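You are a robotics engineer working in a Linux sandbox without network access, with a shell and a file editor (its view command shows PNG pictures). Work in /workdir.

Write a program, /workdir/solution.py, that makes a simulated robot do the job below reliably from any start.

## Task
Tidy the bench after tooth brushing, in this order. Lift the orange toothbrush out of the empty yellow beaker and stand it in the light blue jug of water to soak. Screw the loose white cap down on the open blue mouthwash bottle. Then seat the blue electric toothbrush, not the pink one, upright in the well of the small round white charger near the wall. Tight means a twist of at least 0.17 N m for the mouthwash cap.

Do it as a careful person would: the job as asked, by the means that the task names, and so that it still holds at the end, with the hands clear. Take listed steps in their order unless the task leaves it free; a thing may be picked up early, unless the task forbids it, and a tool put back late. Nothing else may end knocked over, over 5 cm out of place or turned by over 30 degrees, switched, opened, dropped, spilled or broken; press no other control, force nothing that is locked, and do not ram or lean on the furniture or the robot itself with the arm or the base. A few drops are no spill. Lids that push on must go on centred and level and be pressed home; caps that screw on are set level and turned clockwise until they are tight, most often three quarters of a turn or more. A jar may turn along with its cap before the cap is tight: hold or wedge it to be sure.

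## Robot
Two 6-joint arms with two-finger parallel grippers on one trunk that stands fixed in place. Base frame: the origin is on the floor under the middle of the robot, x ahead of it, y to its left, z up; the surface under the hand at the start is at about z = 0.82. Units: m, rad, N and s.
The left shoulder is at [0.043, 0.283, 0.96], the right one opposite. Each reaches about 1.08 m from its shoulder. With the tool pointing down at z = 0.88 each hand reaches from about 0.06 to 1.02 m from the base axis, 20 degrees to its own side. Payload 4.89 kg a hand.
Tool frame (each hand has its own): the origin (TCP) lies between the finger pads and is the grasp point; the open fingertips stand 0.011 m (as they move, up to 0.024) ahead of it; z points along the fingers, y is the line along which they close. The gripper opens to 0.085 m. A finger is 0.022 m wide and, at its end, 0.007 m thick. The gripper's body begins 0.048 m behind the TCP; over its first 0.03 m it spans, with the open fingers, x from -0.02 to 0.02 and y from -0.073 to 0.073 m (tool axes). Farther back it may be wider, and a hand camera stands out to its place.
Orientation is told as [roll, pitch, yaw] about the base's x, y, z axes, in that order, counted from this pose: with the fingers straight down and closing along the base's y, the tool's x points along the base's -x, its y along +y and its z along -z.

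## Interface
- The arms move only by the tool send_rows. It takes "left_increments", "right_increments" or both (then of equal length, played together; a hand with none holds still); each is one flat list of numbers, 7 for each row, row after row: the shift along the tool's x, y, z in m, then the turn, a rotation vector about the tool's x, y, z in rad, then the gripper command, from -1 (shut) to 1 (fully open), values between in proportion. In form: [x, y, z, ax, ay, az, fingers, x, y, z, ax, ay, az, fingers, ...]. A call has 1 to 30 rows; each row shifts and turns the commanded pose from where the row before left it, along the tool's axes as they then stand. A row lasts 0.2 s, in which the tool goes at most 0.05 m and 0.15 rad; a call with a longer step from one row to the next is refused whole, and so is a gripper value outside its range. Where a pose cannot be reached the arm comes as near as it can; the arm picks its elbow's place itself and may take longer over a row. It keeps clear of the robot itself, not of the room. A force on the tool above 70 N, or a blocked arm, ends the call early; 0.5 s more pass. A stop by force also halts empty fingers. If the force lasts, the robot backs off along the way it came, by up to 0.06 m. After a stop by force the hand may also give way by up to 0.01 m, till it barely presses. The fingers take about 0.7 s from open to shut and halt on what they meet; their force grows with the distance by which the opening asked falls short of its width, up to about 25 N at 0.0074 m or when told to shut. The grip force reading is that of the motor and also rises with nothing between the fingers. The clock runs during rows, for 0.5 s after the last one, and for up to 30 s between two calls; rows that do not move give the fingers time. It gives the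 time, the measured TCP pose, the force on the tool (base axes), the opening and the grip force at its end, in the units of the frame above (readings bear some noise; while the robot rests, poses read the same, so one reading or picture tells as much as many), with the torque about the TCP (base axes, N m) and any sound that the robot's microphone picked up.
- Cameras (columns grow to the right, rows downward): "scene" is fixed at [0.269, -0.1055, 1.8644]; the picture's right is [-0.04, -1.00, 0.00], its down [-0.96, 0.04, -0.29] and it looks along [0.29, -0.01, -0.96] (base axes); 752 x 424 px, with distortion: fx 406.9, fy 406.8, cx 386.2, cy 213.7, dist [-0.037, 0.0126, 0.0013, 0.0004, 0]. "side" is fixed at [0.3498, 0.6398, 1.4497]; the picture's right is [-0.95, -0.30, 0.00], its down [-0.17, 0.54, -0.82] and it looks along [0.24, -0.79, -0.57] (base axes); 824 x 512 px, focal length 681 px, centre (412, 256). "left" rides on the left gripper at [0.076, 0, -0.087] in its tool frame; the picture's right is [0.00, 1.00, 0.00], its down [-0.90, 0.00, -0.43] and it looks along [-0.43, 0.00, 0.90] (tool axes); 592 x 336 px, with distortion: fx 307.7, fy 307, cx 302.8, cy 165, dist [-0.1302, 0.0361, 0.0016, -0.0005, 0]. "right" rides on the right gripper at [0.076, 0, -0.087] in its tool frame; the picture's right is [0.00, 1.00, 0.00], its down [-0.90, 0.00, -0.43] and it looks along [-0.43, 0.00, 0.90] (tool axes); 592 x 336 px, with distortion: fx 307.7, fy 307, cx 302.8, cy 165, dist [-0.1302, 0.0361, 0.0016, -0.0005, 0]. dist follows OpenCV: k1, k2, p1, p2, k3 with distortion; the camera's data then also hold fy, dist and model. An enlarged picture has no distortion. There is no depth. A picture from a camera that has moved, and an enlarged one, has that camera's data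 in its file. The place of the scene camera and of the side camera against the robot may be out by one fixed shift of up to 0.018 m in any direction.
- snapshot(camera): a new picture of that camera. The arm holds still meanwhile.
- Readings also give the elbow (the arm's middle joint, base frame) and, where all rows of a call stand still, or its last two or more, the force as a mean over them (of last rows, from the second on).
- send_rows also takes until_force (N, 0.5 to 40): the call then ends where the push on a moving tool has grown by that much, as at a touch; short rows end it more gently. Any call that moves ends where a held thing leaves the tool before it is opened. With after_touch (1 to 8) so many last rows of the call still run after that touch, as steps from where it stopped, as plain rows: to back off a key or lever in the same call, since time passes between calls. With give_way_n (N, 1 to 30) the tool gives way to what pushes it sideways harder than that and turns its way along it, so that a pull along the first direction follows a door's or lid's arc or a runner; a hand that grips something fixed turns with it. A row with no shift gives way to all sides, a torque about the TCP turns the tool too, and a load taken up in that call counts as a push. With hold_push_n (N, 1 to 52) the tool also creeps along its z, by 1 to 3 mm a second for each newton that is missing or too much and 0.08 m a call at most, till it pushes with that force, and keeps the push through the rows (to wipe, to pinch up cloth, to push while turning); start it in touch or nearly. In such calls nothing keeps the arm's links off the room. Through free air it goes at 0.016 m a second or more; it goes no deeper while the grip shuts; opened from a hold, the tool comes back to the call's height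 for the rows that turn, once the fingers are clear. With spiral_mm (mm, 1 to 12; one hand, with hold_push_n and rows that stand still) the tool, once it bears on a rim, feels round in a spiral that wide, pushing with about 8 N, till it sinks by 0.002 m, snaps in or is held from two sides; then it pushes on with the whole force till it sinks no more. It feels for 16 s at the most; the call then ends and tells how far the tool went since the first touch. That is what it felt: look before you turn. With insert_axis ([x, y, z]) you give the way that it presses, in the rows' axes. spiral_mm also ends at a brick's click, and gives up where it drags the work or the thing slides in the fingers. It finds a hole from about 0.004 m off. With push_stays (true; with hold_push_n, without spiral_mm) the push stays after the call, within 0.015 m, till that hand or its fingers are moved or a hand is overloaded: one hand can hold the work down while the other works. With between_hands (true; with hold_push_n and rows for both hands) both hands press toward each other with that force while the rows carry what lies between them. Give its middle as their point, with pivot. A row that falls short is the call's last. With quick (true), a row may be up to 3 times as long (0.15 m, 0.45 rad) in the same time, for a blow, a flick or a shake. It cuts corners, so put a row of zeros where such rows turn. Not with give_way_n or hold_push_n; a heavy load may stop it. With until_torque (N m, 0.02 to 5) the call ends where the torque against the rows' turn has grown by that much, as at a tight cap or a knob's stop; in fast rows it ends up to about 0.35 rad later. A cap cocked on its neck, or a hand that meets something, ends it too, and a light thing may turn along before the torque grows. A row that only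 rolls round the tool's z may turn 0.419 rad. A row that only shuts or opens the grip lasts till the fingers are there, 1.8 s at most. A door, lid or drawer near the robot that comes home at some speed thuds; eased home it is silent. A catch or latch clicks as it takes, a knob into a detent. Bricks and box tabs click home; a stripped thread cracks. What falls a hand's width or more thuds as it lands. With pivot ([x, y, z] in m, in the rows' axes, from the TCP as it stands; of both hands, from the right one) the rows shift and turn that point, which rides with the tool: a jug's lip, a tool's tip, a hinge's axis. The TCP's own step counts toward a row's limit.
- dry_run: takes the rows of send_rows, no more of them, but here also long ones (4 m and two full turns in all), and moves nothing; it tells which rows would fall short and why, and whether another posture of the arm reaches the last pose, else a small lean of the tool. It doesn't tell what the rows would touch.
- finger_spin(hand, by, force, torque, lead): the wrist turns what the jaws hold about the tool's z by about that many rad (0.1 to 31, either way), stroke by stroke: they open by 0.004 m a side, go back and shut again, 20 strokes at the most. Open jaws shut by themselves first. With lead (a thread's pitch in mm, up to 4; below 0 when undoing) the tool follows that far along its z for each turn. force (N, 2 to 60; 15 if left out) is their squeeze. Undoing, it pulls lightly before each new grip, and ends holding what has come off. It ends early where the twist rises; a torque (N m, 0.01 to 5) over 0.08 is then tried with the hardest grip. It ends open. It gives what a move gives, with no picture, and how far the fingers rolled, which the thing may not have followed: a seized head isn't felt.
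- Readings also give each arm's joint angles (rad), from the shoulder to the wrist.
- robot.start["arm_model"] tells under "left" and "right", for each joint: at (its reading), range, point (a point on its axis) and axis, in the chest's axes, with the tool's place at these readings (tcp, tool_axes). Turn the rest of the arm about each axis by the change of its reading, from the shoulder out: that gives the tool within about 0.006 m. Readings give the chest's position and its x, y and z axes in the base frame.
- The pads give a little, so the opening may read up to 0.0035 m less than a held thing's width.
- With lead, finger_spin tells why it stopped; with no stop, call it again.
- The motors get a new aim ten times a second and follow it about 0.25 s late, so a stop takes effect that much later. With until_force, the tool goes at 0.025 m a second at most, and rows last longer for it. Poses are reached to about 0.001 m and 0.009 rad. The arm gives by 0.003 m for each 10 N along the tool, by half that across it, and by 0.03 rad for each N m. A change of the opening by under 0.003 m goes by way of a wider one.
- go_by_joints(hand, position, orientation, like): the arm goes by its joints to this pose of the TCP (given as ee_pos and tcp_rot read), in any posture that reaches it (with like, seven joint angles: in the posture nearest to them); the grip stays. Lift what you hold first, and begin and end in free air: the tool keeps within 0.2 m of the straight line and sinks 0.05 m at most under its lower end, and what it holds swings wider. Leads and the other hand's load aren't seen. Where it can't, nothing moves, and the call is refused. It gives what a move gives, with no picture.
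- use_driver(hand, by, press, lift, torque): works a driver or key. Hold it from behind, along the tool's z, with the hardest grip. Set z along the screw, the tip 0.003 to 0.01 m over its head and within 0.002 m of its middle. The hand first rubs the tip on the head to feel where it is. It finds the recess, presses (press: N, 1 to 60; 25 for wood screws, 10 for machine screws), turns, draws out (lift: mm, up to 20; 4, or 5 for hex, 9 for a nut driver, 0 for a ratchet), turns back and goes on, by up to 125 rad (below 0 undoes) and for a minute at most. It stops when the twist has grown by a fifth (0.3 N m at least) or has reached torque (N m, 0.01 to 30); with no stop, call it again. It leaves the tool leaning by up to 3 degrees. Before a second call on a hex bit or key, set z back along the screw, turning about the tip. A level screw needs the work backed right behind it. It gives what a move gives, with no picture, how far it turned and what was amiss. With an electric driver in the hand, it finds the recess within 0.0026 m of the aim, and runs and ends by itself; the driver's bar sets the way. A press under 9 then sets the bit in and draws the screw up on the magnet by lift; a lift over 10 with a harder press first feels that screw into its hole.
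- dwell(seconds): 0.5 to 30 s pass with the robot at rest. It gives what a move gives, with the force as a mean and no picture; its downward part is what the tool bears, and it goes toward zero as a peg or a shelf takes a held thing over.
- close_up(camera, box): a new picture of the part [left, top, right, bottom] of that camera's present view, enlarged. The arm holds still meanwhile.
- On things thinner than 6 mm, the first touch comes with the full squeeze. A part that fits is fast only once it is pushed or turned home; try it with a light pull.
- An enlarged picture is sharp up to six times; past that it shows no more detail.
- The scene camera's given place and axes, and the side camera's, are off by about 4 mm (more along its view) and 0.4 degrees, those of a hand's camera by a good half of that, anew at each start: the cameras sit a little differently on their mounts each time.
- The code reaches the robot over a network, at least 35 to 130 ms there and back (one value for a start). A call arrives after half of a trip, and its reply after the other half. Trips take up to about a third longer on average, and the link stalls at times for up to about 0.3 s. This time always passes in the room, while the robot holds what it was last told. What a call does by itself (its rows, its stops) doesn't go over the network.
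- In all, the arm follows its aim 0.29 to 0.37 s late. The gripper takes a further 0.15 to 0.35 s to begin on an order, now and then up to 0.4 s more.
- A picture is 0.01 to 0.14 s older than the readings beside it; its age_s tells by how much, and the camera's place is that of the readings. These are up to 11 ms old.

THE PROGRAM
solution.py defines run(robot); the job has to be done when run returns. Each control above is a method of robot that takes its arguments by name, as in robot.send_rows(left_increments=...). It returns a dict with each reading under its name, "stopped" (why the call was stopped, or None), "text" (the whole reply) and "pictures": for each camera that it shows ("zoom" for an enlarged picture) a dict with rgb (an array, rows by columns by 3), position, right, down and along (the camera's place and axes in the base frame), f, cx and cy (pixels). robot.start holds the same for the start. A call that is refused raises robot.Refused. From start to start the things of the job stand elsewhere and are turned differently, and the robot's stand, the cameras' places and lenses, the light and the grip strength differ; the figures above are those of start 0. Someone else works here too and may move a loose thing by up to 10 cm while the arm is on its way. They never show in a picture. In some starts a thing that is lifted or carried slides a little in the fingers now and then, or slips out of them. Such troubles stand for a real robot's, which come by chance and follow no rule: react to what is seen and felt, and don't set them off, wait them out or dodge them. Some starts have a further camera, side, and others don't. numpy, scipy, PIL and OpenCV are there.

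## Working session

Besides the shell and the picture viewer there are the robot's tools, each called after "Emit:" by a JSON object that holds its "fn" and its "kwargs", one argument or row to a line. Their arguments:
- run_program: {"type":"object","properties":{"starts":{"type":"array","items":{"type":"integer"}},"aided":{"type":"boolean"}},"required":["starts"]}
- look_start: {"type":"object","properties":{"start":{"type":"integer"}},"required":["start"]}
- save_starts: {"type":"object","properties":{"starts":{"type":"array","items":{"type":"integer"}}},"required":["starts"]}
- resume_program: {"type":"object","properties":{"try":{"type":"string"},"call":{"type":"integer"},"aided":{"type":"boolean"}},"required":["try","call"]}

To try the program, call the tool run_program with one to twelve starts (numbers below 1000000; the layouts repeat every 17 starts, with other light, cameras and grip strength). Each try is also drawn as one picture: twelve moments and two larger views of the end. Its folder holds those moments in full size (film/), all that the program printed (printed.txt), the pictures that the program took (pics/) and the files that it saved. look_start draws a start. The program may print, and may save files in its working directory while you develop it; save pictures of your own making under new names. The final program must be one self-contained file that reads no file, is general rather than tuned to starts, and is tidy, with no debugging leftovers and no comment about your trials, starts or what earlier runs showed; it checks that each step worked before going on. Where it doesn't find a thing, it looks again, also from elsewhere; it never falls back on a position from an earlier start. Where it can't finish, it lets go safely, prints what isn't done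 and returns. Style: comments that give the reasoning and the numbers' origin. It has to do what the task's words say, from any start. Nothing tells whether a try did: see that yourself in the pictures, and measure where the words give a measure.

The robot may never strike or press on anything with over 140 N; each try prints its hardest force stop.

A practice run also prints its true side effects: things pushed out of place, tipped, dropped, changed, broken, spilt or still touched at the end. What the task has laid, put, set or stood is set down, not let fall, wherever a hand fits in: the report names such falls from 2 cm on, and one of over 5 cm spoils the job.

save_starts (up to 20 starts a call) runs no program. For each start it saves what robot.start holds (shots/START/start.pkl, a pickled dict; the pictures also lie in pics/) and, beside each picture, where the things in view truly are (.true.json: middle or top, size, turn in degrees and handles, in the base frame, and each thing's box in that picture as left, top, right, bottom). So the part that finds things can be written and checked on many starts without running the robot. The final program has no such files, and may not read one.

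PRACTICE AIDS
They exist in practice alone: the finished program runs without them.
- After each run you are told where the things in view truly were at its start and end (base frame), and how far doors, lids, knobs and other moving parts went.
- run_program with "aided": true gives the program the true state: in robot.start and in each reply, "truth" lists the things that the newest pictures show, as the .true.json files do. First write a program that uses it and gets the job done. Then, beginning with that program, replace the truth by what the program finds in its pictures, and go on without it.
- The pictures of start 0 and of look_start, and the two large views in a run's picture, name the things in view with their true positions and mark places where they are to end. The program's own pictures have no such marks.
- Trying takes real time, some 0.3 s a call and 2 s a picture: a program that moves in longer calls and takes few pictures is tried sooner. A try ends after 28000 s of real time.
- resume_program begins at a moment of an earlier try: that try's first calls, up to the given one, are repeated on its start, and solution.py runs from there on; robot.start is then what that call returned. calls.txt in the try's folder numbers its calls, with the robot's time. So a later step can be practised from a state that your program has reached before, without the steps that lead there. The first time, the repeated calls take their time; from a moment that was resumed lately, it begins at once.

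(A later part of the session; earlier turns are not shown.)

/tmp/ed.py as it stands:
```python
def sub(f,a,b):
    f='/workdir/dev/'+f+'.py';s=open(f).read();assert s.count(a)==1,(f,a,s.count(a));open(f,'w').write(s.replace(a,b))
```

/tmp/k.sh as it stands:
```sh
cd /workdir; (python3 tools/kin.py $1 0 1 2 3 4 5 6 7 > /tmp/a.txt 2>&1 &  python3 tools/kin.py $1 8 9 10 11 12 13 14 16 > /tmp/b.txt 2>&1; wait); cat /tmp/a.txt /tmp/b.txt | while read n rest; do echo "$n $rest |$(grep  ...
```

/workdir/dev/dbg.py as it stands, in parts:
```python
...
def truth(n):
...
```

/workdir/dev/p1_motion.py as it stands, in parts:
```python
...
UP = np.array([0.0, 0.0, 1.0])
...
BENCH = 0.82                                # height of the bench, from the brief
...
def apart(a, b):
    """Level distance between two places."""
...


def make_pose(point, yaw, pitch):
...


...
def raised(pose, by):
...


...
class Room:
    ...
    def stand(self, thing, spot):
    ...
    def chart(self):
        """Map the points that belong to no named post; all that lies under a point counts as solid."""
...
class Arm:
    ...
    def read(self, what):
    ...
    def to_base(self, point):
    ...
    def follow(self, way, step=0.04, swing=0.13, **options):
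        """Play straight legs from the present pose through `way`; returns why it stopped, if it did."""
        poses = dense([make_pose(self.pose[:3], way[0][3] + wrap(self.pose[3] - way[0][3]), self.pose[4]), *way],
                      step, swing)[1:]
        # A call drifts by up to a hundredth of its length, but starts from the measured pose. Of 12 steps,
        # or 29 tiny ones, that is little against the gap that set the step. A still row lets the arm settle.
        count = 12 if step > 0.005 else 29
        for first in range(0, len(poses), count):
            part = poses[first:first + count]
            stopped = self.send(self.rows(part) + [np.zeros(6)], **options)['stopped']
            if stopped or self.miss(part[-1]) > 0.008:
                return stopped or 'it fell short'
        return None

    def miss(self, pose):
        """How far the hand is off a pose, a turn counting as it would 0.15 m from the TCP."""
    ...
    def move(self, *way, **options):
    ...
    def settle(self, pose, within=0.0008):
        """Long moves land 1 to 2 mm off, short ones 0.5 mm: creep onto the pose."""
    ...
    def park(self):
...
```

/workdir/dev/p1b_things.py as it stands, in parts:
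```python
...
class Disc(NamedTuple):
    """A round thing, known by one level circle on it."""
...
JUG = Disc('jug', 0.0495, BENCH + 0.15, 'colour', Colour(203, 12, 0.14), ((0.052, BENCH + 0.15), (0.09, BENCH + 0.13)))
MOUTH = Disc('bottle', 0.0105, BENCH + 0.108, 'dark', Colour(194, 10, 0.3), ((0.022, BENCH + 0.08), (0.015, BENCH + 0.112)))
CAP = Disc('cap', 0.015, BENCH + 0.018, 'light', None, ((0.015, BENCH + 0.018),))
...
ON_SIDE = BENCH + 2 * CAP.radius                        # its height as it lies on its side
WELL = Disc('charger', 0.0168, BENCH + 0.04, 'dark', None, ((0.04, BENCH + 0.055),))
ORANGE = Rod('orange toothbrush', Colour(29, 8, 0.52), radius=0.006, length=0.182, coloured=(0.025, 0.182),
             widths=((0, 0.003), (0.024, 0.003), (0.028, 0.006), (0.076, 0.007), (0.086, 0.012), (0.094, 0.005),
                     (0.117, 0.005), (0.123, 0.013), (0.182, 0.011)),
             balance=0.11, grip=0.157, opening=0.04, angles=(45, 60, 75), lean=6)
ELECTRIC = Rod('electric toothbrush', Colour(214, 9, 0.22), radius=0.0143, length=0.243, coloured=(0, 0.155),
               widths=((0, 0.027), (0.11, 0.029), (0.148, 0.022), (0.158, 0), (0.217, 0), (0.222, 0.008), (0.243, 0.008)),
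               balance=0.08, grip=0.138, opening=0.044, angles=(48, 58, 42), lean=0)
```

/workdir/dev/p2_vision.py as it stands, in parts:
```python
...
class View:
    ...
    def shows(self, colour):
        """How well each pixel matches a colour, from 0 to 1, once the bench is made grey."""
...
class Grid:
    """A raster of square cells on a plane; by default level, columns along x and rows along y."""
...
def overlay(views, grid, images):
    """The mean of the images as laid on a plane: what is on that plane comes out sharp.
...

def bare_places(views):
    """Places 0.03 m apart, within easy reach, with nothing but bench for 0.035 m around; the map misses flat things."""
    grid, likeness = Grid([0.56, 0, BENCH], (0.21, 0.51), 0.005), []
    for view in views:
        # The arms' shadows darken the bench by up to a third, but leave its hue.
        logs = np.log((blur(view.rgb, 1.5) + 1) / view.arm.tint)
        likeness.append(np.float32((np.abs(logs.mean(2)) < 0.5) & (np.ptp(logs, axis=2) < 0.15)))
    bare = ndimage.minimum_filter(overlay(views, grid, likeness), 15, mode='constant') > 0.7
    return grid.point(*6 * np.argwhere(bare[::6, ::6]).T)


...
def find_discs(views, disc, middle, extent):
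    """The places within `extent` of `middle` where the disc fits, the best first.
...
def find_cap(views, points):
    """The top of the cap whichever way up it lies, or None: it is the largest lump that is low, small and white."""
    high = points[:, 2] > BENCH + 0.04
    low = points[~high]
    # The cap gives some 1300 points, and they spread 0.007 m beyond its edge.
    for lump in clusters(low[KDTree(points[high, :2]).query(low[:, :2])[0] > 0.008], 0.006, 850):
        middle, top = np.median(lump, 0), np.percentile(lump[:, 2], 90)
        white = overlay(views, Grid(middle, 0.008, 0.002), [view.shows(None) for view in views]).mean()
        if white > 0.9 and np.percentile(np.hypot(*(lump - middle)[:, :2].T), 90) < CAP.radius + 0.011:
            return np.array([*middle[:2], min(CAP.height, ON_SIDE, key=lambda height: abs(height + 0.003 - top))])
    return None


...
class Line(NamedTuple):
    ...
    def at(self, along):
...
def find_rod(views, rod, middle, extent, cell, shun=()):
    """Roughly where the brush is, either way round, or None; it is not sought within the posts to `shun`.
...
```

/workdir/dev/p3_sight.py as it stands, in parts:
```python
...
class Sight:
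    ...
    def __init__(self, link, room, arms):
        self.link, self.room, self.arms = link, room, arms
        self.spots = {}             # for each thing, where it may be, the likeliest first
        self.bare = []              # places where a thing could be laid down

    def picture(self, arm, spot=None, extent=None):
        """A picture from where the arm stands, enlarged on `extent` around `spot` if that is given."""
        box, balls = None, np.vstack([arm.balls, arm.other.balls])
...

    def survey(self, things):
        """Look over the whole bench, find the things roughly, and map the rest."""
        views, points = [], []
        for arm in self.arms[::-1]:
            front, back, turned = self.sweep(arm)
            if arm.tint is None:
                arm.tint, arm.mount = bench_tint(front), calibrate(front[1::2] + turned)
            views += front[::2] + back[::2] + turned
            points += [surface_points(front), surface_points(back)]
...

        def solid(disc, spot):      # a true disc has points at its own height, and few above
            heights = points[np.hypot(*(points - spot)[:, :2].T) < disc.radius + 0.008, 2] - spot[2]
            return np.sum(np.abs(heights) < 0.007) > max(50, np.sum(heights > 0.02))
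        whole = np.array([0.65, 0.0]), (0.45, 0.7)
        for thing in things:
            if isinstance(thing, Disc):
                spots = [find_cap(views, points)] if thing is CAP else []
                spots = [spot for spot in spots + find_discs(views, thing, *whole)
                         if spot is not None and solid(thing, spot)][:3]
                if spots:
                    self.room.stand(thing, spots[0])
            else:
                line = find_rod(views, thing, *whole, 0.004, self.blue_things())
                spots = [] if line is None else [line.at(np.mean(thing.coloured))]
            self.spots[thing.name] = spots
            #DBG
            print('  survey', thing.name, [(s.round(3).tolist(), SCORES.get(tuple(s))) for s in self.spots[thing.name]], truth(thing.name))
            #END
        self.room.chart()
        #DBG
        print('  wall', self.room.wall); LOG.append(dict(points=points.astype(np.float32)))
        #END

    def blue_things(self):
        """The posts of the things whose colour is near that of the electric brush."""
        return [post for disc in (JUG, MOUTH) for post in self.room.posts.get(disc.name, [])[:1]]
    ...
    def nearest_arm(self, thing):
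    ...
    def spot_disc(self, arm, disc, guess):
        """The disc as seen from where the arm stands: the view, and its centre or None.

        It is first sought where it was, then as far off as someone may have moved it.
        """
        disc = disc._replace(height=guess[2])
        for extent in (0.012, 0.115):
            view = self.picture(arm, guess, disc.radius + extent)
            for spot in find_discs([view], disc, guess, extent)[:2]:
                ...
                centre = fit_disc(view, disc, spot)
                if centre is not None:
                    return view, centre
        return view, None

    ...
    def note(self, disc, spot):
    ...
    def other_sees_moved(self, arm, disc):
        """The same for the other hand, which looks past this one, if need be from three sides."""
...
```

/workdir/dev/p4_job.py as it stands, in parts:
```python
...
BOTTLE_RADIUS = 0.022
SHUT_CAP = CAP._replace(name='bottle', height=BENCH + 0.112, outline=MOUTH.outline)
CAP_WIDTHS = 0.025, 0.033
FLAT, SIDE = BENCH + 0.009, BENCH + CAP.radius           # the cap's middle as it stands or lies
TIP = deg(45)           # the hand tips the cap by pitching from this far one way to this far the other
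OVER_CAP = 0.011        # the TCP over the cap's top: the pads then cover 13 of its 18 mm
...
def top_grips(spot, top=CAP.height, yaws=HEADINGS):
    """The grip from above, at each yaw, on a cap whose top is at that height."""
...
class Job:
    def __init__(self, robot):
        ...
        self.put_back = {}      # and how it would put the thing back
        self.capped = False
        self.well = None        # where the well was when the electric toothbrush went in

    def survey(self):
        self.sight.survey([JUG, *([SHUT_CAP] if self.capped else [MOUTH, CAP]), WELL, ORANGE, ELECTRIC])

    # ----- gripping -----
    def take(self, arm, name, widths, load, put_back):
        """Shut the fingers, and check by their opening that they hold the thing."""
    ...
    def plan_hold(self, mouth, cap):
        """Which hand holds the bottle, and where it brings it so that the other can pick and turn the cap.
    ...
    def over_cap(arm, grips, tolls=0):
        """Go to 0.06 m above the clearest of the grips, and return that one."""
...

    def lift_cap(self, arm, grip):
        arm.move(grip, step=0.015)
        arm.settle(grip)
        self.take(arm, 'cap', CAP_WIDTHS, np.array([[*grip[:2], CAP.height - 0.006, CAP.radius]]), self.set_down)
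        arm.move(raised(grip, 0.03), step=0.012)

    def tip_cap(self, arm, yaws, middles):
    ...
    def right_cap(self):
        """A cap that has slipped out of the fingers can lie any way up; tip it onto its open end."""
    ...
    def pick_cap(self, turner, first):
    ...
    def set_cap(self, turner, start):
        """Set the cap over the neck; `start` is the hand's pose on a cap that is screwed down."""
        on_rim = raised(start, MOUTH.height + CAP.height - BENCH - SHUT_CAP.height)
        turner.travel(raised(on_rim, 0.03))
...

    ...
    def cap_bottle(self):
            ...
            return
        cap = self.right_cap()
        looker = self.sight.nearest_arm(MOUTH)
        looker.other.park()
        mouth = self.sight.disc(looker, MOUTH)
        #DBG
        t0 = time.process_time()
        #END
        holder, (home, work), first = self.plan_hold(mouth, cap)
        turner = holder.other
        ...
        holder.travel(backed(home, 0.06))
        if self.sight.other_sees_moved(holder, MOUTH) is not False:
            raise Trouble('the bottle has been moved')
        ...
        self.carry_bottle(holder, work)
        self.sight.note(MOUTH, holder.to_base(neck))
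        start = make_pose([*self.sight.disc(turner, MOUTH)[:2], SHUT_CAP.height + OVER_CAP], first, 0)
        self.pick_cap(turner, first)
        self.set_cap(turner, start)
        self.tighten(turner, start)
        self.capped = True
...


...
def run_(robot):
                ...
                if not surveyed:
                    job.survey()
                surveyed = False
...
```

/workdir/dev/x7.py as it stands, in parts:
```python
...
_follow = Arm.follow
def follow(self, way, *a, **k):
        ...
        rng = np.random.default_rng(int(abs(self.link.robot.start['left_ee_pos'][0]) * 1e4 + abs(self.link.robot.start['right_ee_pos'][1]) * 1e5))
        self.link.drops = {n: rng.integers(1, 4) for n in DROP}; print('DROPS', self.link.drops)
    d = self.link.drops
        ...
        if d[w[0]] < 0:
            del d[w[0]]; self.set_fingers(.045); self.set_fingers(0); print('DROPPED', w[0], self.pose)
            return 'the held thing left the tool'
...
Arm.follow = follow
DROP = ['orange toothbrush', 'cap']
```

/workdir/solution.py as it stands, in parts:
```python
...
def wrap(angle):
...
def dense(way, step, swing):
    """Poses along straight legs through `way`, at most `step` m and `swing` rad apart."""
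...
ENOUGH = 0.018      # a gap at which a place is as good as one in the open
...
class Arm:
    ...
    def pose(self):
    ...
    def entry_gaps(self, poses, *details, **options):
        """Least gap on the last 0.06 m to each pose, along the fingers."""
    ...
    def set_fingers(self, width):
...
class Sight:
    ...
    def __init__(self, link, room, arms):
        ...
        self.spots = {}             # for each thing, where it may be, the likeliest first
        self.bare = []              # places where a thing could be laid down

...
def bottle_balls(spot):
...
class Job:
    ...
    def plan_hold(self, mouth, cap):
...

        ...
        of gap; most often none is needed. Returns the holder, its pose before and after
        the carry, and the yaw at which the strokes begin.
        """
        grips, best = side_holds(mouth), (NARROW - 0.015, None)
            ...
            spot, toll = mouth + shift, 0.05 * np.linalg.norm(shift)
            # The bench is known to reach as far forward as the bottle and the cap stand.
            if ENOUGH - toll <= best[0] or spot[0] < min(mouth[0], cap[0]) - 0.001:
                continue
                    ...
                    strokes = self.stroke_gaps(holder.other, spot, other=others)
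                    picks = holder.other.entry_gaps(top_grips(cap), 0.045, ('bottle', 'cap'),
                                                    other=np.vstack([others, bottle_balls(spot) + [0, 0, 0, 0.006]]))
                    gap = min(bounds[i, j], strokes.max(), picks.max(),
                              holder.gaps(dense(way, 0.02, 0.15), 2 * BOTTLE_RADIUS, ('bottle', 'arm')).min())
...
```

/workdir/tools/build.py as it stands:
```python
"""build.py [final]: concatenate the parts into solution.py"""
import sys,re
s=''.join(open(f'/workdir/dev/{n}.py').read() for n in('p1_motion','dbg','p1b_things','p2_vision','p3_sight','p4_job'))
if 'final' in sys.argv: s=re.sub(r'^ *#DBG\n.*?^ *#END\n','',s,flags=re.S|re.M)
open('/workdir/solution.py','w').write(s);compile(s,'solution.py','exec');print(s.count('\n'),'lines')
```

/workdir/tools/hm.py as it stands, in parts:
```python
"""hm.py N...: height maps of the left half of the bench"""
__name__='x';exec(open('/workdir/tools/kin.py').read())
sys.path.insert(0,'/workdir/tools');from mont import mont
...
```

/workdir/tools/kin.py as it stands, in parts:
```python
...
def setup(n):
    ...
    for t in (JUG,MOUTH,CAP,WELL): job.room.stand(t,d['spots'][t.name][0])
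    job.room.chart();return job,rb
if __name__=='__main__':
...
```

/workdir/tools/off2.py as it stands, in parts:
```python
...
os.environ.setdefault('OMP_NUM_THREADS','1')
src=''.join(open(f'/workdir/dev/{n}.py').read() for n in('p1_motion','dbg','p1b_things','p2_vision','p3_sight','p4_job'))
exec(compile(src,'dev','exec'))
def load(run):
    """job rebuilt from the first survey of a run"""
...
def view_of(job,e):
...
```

```bash
cd /workdir && awk '{print}' runs/020_start26/calls.txt | grep -n " 41[6-9]\.\| 42[0-5]\." | cut -c1-400; head -3 runs/020_start26/calls.txt | cut -c1-300; python3 - <<'EOF'
exec(open('/workdir/tools/off2.py').read())
job,log=load('020_start26')
for e in log:
    if 'picture' in e and 405<e['t']<426: print(e['arm'],e['t'],e['pose'],e['by'][-2:])
EOF
```

```text
326:326 416.3 s send_rows
327:327 418.0 s send_rows
328:328 418.8 s dry_run
329:329 422.0 s send_rows
330:330 422.1 s snapshot
331:331 422.3 s snapshot
332:332 425.0 s send_rows
333:333 425.1 s dry_run
1 0.2 s dry_run
2 3.3 s send_rows
3 3.4 s dry_run
left 406.0 [ 0.4644  0.0981  0.9594 -1.3059 -0.026 ] ['disc', 'spot_disc']
left 408.7 [ 0.4552  0.2638  1.0401 -1.3039 -0.026 ] ['disc', 'spot_disc']
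left 412.4 [ 0.4438  0.2511  1.0408 -0.007  -0.026 ] ['disc', 'spot_disc']
left 422.0 [ 0.504   0.296   0.8898  0.7878 -1.222 ] ['run', 'run_']
right 422.0 [ 0.4706 -0.1864  1.2581  0.525  -0.01  ] ['run', 'run_']
```

```bash
cd /workdir && cat > /tmp/neck.py <<'EOF'
exec(open('/workdir/tools/off2.py').read())
for run in sys.argv[1:]:
    try: job,log=load(run)
    except Exception as e: continue
    if any(a.tint is None for a in job.arms): continue
    seen=set()
    for i,e in enumerate(log):
        if 'points' not in e: continue
        t=log[i-1]['truth'].get('mouthwash cap',{});on=t.get('centre',[0,0,0])[2]>.9
        if on in seen: continue
        seen.add(on)
        P=e['points'].astype(float);vs=[view_of(job,x) for x in log[i-32:i]];vs=[vs[i+o] for o in (0,16) for i in (0,2,4,6,7,9,11,13,14,15)]
        out=[]
        for d in (MOUTH,SHUT_CAP,SHUT_CAP._replace(height=SHUT_CAP.height+.007),SHUT_CAP._replace(height=SHUT_CAP.height+.014)):
            o=[]
            for s in find_discs(vs,d,np.array([.65,0]),(.45,.7)):
                h=P[np.hypot(*(P-s)[:,:2].T)<d.radius+.008,2]-s[2]
                if np.sum(np.abs(h)<.007)>max(50,np.sum(h>.02)):
                    blue=overlay(vs,Grid([*s[:2],BENCH+.05],.01,.002),[v.shows(MOUTH.colour) for v in vs]).mean()
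                    o.append('(%.2f %.2f) %.2f b%.2f'%(*s[:2],SCORES[tuple(s)],blue))
            out.append(' '.join(o[:3]))
        print(run,'ON' if on else '--',log[i-1]['truth']['mouthwash bottle']['centre'][:2],' | '.join(out),flush=True)
EOF
python3 /tmp/neck.py $(ls runs | grep '^020\|^017\|015_start7\|016_start2[34]')
```

```text
015_start7 -- [0.574, 0.277] (0.57 0.28) 0.98 b0.94 (0.89 0.65) 0.30 b0.00 |  |  | 
015_start7 ON [0.573, 0.279]  | (0.57 0.28) 0.88 b0.93 | (0.57 0.27) 0.70 b0.94 | 
016_start23 -- [0.461, 0.37] (0.46 0.37) 0.99 b0.90 (0.91 0.65) 0.31 b0.00 |  |  | 
016_start23 ON [0.46, 0.366]  | (0.46 0.36) 0.87 b0.75 | (0.46 0.36) 0.63 b0.79 | 
016_start24 -- [0.574, 0.277] (0.57 0.28) 0.98 b0.95 |  |  | 
016_start24 ON [0.574, 0.275]  | (0.57 0.27) 0.86 b0.92 | (0.57 0.27) 0.68 b0.94 | 
017_start18 -- [0.337, 0.166] (0.34 0.17) 0.97 b0.81 (0.84 0.60) 0.39 b0.00 (0.90 0.60) 0.37 b0.01 |  |  | 
017_start20 -- [0.254, 0.132] (0.25 0.13) 0.57 b0.75 (0.79 0.65) 0.41 b0.00 (0.77 0.67) 0.34 b0.00 | (1.02 0.50) 0.52 b0.00 |  | 
017_start22 -- [0.648, 0.367] (0.65 0.37) 0.97 b0.90 (0.93 0.65) 0.35 b0.00 (0.91 0.65) 0.34 b0.00 |  |  | 
017_start25 -- [0.358, 0.179] (0.36 0.18) 0.98 b0.83 |  |  | 
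017_start25 ON [0.359, 0.179]  | (0.36 0.18) 0.95 b0.63 | (0.36 0.18) 0.72 b0.63 | 
017_start29 -- [0.382, 0.408] (0.38 0.41) 0.99 b0.84 |  |  | 
017_start31 -- [0.363, 0.284] (0.36 0.28) 0.97 b0.81 (0.93 0.65) 0.30 b0.00 |  |  | 
017_start40 -- [0.461, 0.37] (0.46 0.37) 0.98 b0.88 |  |  | 
017_start40 ON [0.46, 0.373] (0.90 0.65) 0.30 b0.00 | (0.46 0.37) 0.91 b0.73 (0.92 -0.19) 0.52 b0.00 | (0.46 0.37) 0.68 b0.78 (0.91 -0.19) 0.53 b0.00 | 
017_start41 -- [0.574, 0.277] (0.57 0.28) 0.98 b0.94 |  |  | 
017_start43 -- [0.46, 0.249] (0.46 0.25) 0.98 b0.87 |  |  | 
020_start18 -- [0.337, 0.166] (0.34 0.16) 0.98 b0.81 (0.84 0.60) 0.37 b0.00 (0.89 0.60) 0.36 b0.02 |  |  | 
020_start23 -- [0.461, 0.37] (0.46 0.37) 0.99 b0.90 |  |  | 
020_start26 -- [0.46, 0.249] (0.46 0.25) 0.98 b0.86 |  |  | 
020_start28 -- [0.602, 0.3] (0.60 0.30) 0.96 b0.96 |  |  | 
020_start32 -- [0.531, 0.423] (0.53 0.42) 0.98 b0.92 (0.96 0.65) 0.34 b0.00 |  |  | 
020_start33 -- [0.603, 0.287] (0.60 0.29) 0.98 b0.95 (0.88 0.61) 0.42 b0.00 (0.90 0.60) 0.38 b0.00 |  |  | 
020_start33 ON [0.601, 0.285] (0.88 0.61) 0.42 b0.00 (0.90 0.60) 0.37 b0.00 (0.93 0.60) 0.34 b0.02 | (0.60 0.28) 0.81 b0.93 | (0.59 0.28) 0.73 b0.89 | 
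```

```bash
cd /workdir && python3 - <<'EOF'
exec(open('/tmp/ed.py').read())
sub('p1b_things','''WELL = Disc(''','''SHUT_CAP = CAP._replace(name='bottle', height=BENCH + 0.112, outline=MOUTH.outline)
PERCHED_CAP = SHUT_CAP._replace(height=MOUTH.height + CAP.height - BENCH)       # resting on the neck's rim
WELL = Disc(''')
sub('p4_job',"""SHUT_CAP = CAP._replace(name='bottle', height=BENCH + 0.112, outline=MOUTH.outline)
""",'')
sub('p2_vision','''def bare_places(views):''','''def share_of(views, colour, spot):
    """How much of what lies within 0.01 m of the spot has the colour."""
    return overlay(views, Grid(spot, 0.01, 0.002), [view.shows(colour) for view in views]).mean()


def bare_places(views):''')
sub('p2_vision','''        white = overlay(views, Grid(middle, 0.008, 0.002), [view.shows(None) for view in views]).mean()
        if white > 0.9 and np.percentile(np.hypot(*(lump - middle)[:, :2].T), 90) < CAP.radius + 0.011:
''','''        if np.percentile(np.hypot(*(lump - middle)[:, :2].T), 90) < CAP.radius + 0.011 and share_of(views, None, middle) > 0.9:
''')
s=open('dev/p3_sight.py').read()
a=s.index('        def solid(disc, spot)');b=s.index('        self.room.chart()')
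s=s[:a]+'''        def solid(disc, spot):      # a true disc has points at its own height, and few above
            heights = points[np.hypot(*(points - spot)[:, :2].T) < disc.radius + 0.008, 2] - spot[2]
            return np.sum(np.abs(heights) < 0.007) > max(50, np.sum(heights > 0.02))

        def discs(disc):
            return [spot for spot in find_discs(views, disc, *whole) if solid(disc, spot)][:3]
        whole = np.array([0.65, 0.0]), (0.45, 0.7)
        # The bottle shows its mouth, or a cap that has been left or has fallen on it; below that it is blue.
        for self.top in (MOUTH, SHUT_CAP, PERCHED_CAP):
            tops = [spot for spot in discs(self.top) if share_of(views, MOUTH.colour, spot - 0.06 * UP) > 0.3]
            if tops:
                break
        caps = find_cap(views, points) + discs(CAP) if self.top is MOUTH else []
        for disc, spots in ((self.top, tops), (CAP, caps), (JUG, discs(JUG)), (WELL, discs(WELL))):
            self.spots[disc.name] = spots
            if spots:
                self.room.stand(disc, spots[0])
        for rod in (ORANGE, ELECTRIC):
            line = find_rod(views, rod, *whole, 0.004, self.blue_things())
            self.spots[rod.name] = [line.at(np.mean(rod.coloured))] if line else []
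        #DBG
        for name, spots in self.spots.items():
            print('  survey', name, [(s.round(3).tolist(), SCORES.get(tuple(s))) for s in spots], truth(name))
        #END
'''+s[b:]
open('dev/p3_sight.py','w').write(s)
sub('p3_sight','def survey(self, things):','def survey(self):')
sub('p3_sight','''laid down

''','''laid down
        self.top = MOUTH            # what the top of the bottle looks like

''')
sub('p2_vision','''"""The top of the cap whichever way up it lies, or None: it is the largest lump that is low, small and white."""''',
 '''"""The top of the cap whichever way up it lies, if there is a lump that is low, small and white."""''')
sub('p2_vision','''            return np.array([*middle[:2], min(CAP.height, ON_SIDE, key=lambda height: abs(height + 0.003 - top))])
    return None
''','''            return [np.array([*middle[:2], min(CAP.height, ON_SIDE, key=lambda height: abs(height + 0.003 - top))])]
    return []
''')
sub('p3_sight','''            if centre is not None:
                self.note(CAP, centre)
                return True''','''            # The cap's shadow has a dark round edge too, but well off its middle.
            if centre is not None and apart(centre, spot) < 0.005:
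                self.note(CAP, centre)
                return True''')
sub('p4_job','''
    def survey(self):
        self.sight.survey([JUG, *([SHUT_CAP] if self.capped else [MOUTH, CAP]), WELL, ORANGE, ELECTRIC])
''','')
sub('p4_job','job.survey()','job.sight.survey()')
sub('p4_job','''        self.capped = False
''','''        self.cap = None         # where the cap last stood on the bench
        self.capped = False
''')
sub('p4_job','''        cap = self.right_cap()
        looker = self.sight.nearest_arm(MOUTH)
        looker.other.park()
        mouth = self.sight.disc(looker, MOUTH)
''','''        top, looker = self.sight.top, self.sight.nearest_arm(MOUTH)
        if top is MOUTH:
            self.cap = self.right_cap()
        looker.other.park()
        mouth = self.sight.disc(looker, top)
''')
sub('p4_job','self.plan_hold(mouth, cap)','self.plan_hold(mouth, self.cap)')
sub('p4_job','other_sees_moved(holder, MOUTH)','other_sees_moved(holder, top)')
sub('p4_job','''        self.sight.note(MOUTH, holder.to_base(neck))
        start = make_pose([*self.sight.disc(turner, MOUTH)[:2], SHUT_CAP.height + OVER_CAP], first, 0)
        self.pick_cap(turner, first)
        self.set_cap(turner, start)
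''','''        self.sight.note(top, holder.to_base(neck))
        seen = self.sight.disc(turner, top)
        start = top_grips(seen, SHUT_CAP.height, [first])[0]
        if top is MOUTH:
            self.pick_cap(turner, first)
            self.set_cap(turner, start)
        else:
            self.take_cap(turner, self.over_cap(turner, top_grips(seen, seen[2], [first])))
''')
sub('p4_job','''    def lift_cap(self, arm, grip):
        arm.move(grip, step=0.015)
        arm.settle(grip)
        self.take(arm, 'cap', CAP_WIDTHS, np.array([[*grip[:2], CAP.height - 0.006, CAP.radius]]), self.set_down)
        arm.move(raised(grip, 0.03), step=0.012)
''','''    def take_cap(self, arm, grip):
        arm.move(grip, step=0.015)
        arm.settle(grip)
        self.take(arm, 'cap', CAP_WIDTHS, np.array([[*grip[:2], grip[2] - OVER_CAP - 0.006, CAP.radius]]), self.set_down)

    def lift_cap(self, arm, grip):
        self.take_cap(arm, grip)
        arm.move(raised(grip, 0.03), step=0.012)
''')
sub('p4_job','raised(start, MOUTH.height + CAP.height - BENCH - SHUT_CAP.height)','raised(start, PERCHED_CAP.height - SHUT_CAP.height)')
sub('p1_motion','''        # A call drifts by up to a hundredth of its length, but''','''        # A call drifts by up to a fiftieth of its length, but''')
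sub('p1_motion','self.miss(part[-1]) > 0.008:','self.miss(part[-1]) > 0.007 + step / 4:')
EOF
grep -n "is cap\|def known" -A3 dev/p3_sight.py | head; sed -n '/def cap_bottle/,/^@context/p' dev/p4_job.py
```

```text
104:    def known(self, thing):
105-        if not self.spots.get(thing.name):
106-            raise Trouble(f'the {thing.name} is not to be seen')
107-        return self.spots[thing.name][0]
    def cap_bottle(self):
        if self.capped:
            return
        top, looker = self.sight.top, self.sight.nearest_arm(MOUTH)
        if top is MOUTH:
            self.cap = self.right_cap()
        looker.other.park()
        mouth = self.sight.disc(looker, top)
        #DBG
        t0 = time.process_time()
        #END
        holder, (home, work), first = self.plan_hold(mouth, self.cap)
        turner = holder.other
        #DBG
        print('  hold', holder.name, home[:3], np.degrees(home[3:]), work[:3], np.degrees(work[3:]), 'first', np.degrees(first), 'time', round(time.process_time() - t0, 1))
        #END
        turner.park()
        holder.asked = 0.07
        holder.travel(backed(home, 0.06))
        if self.sight.other_sees_moved(holder, top) is not False:
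            raise Trouble('the bottle has been moved')
        turner.park()
        holder.move(home, step=0.012)
        self.take(holder, 'bottle', (0.039, 0.047), bottle_balls(mouth), self.carry_bottle)
        neck = holder.to_tool(mouth)
        self.carry_bottle(holder, work)
        self.sight.note(top, holder.to_base(neck))
        seen = self.sight.disc(turner, top)
        start = top_grips(seen, SHUT_CAP.height, [first])[0]
        if top is MOUTH:
            self.pick_cap(turner, first)
            self.set_cap(turner, start)
        else:
            self.take_cap(turner, self.over_cap(turner, top_grips(seen, seen[2], [first])))
        self.tighten(turner, start)
        self.capped = True
        self.release(turner)
        self.carry_bottle(holder, home)
        self.sight.note(MOUTH, holder.to_base(neck))
        self.release(holder)


@contextlib.contextmanager
```

```bash
cd /workdir && python3 - <<'EOF'
exec(open('/tmp/ed.py').read())
sub('p4_job','''        self.cap = None         # where the cap last stood on the bench
''','')
sub('p4_job','''        if top is MOUTH:
            self.cap = self.right_cap()
''','''        cap = self.right_cap() if top is MOUTH else None
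''')
sub('p4_job','self.plan_hold(mouth, self.cap)','self.plan_hold(mouth, cap)')
sub('p4_job','''            # The bench is known to reach as far forward as the bottle and the cap stand.
            if ENOUGH - toll <= best[0] or spot[0] < min(mouth[0], cap[0]) - 0.001:''','''            # The bench reaches at least as far forward as the bottle and the bare places.
            if ENOUGH - toll <= best[0] or spot[0] < self.sight.bare[:, 0].min(initial=mouth[0]):''')
sub('p4_job','''                    picks = holder.other.entry_gaps(top_grips(cap), 0.045, ('bottle', 'cap'),
                                                    other=np.vstack([others, bottle_balls(spot) + [0, 0, 0, 0.006]]))
''','''                    others = np.vstack([others, bottle_balls(spot) + [0, 0, 0, 0.006]])
                    picks = strokes if cap is None else holder.other.entry_gaps(top_grips(cap), 0.045, ('bottle', 'cap'),
                                                                                other=others)
''')
sub('p4_job','''        the carry, and the yaw at which the strokes begin.
''','''        the carry, and the yaw at which the strokes begin. A cap that is on the neck is given as None.
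''')
sub('p4_job','self.sight.note(MOUTH, holder.to_base(neck))','self.sight.note(top, holder.to_base(neck))')
sub('p3_sight','self.bare = []              # places','self.bare = None            # places')
s=open('/workdir/tools/kin.py').read()
s=s.replace("job.room.chart();return job,rb","job.room.chart();job.sight.bare=np.array([[.41,y,BENCH] for y in np.arange(-.45,.46,.03)]);return job,rb");open('/workdir/tools/kin.py','w').write(s)
s=open('dev/x7.py').read()
s=s.replace("self.link.drops = {n: rng.integers(1, 4) for n in DROP}","self.link.drops = {n: int(rng.choice(c)) for n, c in DROP.items()}")
s=s.replace("del d[w[0]]; self.set_fingers(.045); self.set_fingers(0);","del d[w[0]]; self.asked = .045; _follow(self, dense([self.pose, *way], .02, .07)[1:4], *a, **k); self.set_fingers(.045); self.set_fingers(0);")
s=s.replace("dense([self.pose, *way], .02, .07)","dense([make_pose(self.pose[:3], way[0][3] + wrap(self.pose[3] - way[0][3]), self.pose[4]), *way], .02, .07)")
s=s.replace("DROP = ['orange toothbrush', 'cap']","DROP = {'orange toothbrush': [0, 1, 1], 'cap': [2, 3, 4]}")
open('dev/x7.py','w').write(s)
EOF
python3 tools/build.py && cat dev/x7.py >> solution.py; bash /tmp/k.sh cap | cut -c1-200
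```

```text
1980 lines
0 cap_ ok 19s min 0.019 noroute 0 t 118.6 calls 66 | left [0.   0.05] [-15.  58. -45.  58.] bound 0.010 strokes 0.012 picks 0.017 gap 0.007 time 15.7 
1 cap_ ok 5s min 0.023 noroute 0 t 106.4 calls 54 | left [0. 0.] [ 75. -70.  75. -70.] bound 0.018 strokes 0.021 picks 0.021 gap 0.018 time 0.1 
2 cap_ ok 6s min 0.023 noroute 0 t 128.4 calls 68 | left [-0.075 -0.075] [120. -70. 120. -70.] bound 0.018 strokes 0.021 picks 0.021 gap 0.018 time 1.3 
3 cap_ ok 4s min 0.023 noroute 0 t 108.0 calls 58 | left [0. 0.] [ 60. -70.  60. -70.] bound 0.018 strokes 0.021 picks 0.021 gap 0.018 time 0.3 
4 cap_ ok 8s min 0.016 noroute 0 t 137.7 calls 75 | left [-0.05  -0.025] [105. -70. 105. -70.] bound 0.018 strokes 0.020 picks 0.021 gap 0.018 time 2.2 
5 cap_ ok 15s min 0.022 noroute 0 t 142.4 calls 76 | left [-0.1 -0.1] [120. -70. 120. -70.] bound 0.018 strokes 0.021 picks 0.021 gap 0.018 time 10.3 
6 cap_ ok 5s min 0.022 noroute 0 t 132.6 calls 72 | left [ 0.   -0.05] [120. -70. 120. -70.] bound 0.018 strokes 0.021 picks 0.021 gap 0.018 time 0.7 
7 cap_ ok 5s min 0.014 noroute 0 t 134.2 calls 72 | left [-0.025  0.   ] [120. -70. 120. -70.] bound 0.018 strokes 0.018 picks 0.021 gap 0.018 time 0.2 
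8 cap_ ok 6s min 0.023 noroute 0 t 122.5 calls 71 | left [0.    0.025] [ 60. -70.  60. -70.] bound 0.018 strokes 0.021 picks 0.021 gap 0.018 time 1.5 
9 cap_ ok 4s min 0.022 noroute 0 t 107.1 calls 57 | left [0. 0.] [ 45. -70.  45. -70.] bound 0.018 strokes 0.021 picks 0.021 gap 0.018 time 0.2 
10 cap_ ok 8s min 0.018 noroute 0 t 108.0 calls 60 | right [0. 0.] [60. 58. 60. 58.] bound 0.018 strokes 0.016 picks 0.021 gap 0.016 time 2.5 
11 cap_ ok 6s min 0.019 noroute 0 t 133.1 calls 73 | left [-0.1  0. ] [105. -70. 105. -70.] bound 0.018 strokes 0.021 picks 0.021 gap 0.018 time 1.1 
12 cap_ ok 8s min 0.014 noroute 0 t 137.6 calls 78 | left [ 0.075 -0.075] [ 60. -70.  60. -70.] bound 0.018 strokes 0.018 picks 0.021 gap 0.018 time 1.8 
13 cap_ ok 8s min 0.021 noroute 0 t 113.4 calls 60 | left [0. 0.] [-0. 58. -0. 58.] bound 0.016 strokes 0.016 picks 0.016 gap 0.016 time 2.6 
14 cap_ ok 6s min 0.017 noroute 0 t 124.6 calls 68 | left [ 0.   -0.05] [ 45. -70.  45. -70.] bound 0.018 strokes 0.020 picks 0.021 gap 0.018 time 1.4 
16 cap_ ok 6s min 0.014 noroute 0 t 125.3 calls 67 | left [ 0.   -0.05] [120. -70. 120. -70.] bound 0.018 strokes 0.018 picks 0.021 gap 0.018 time 1.8 
```

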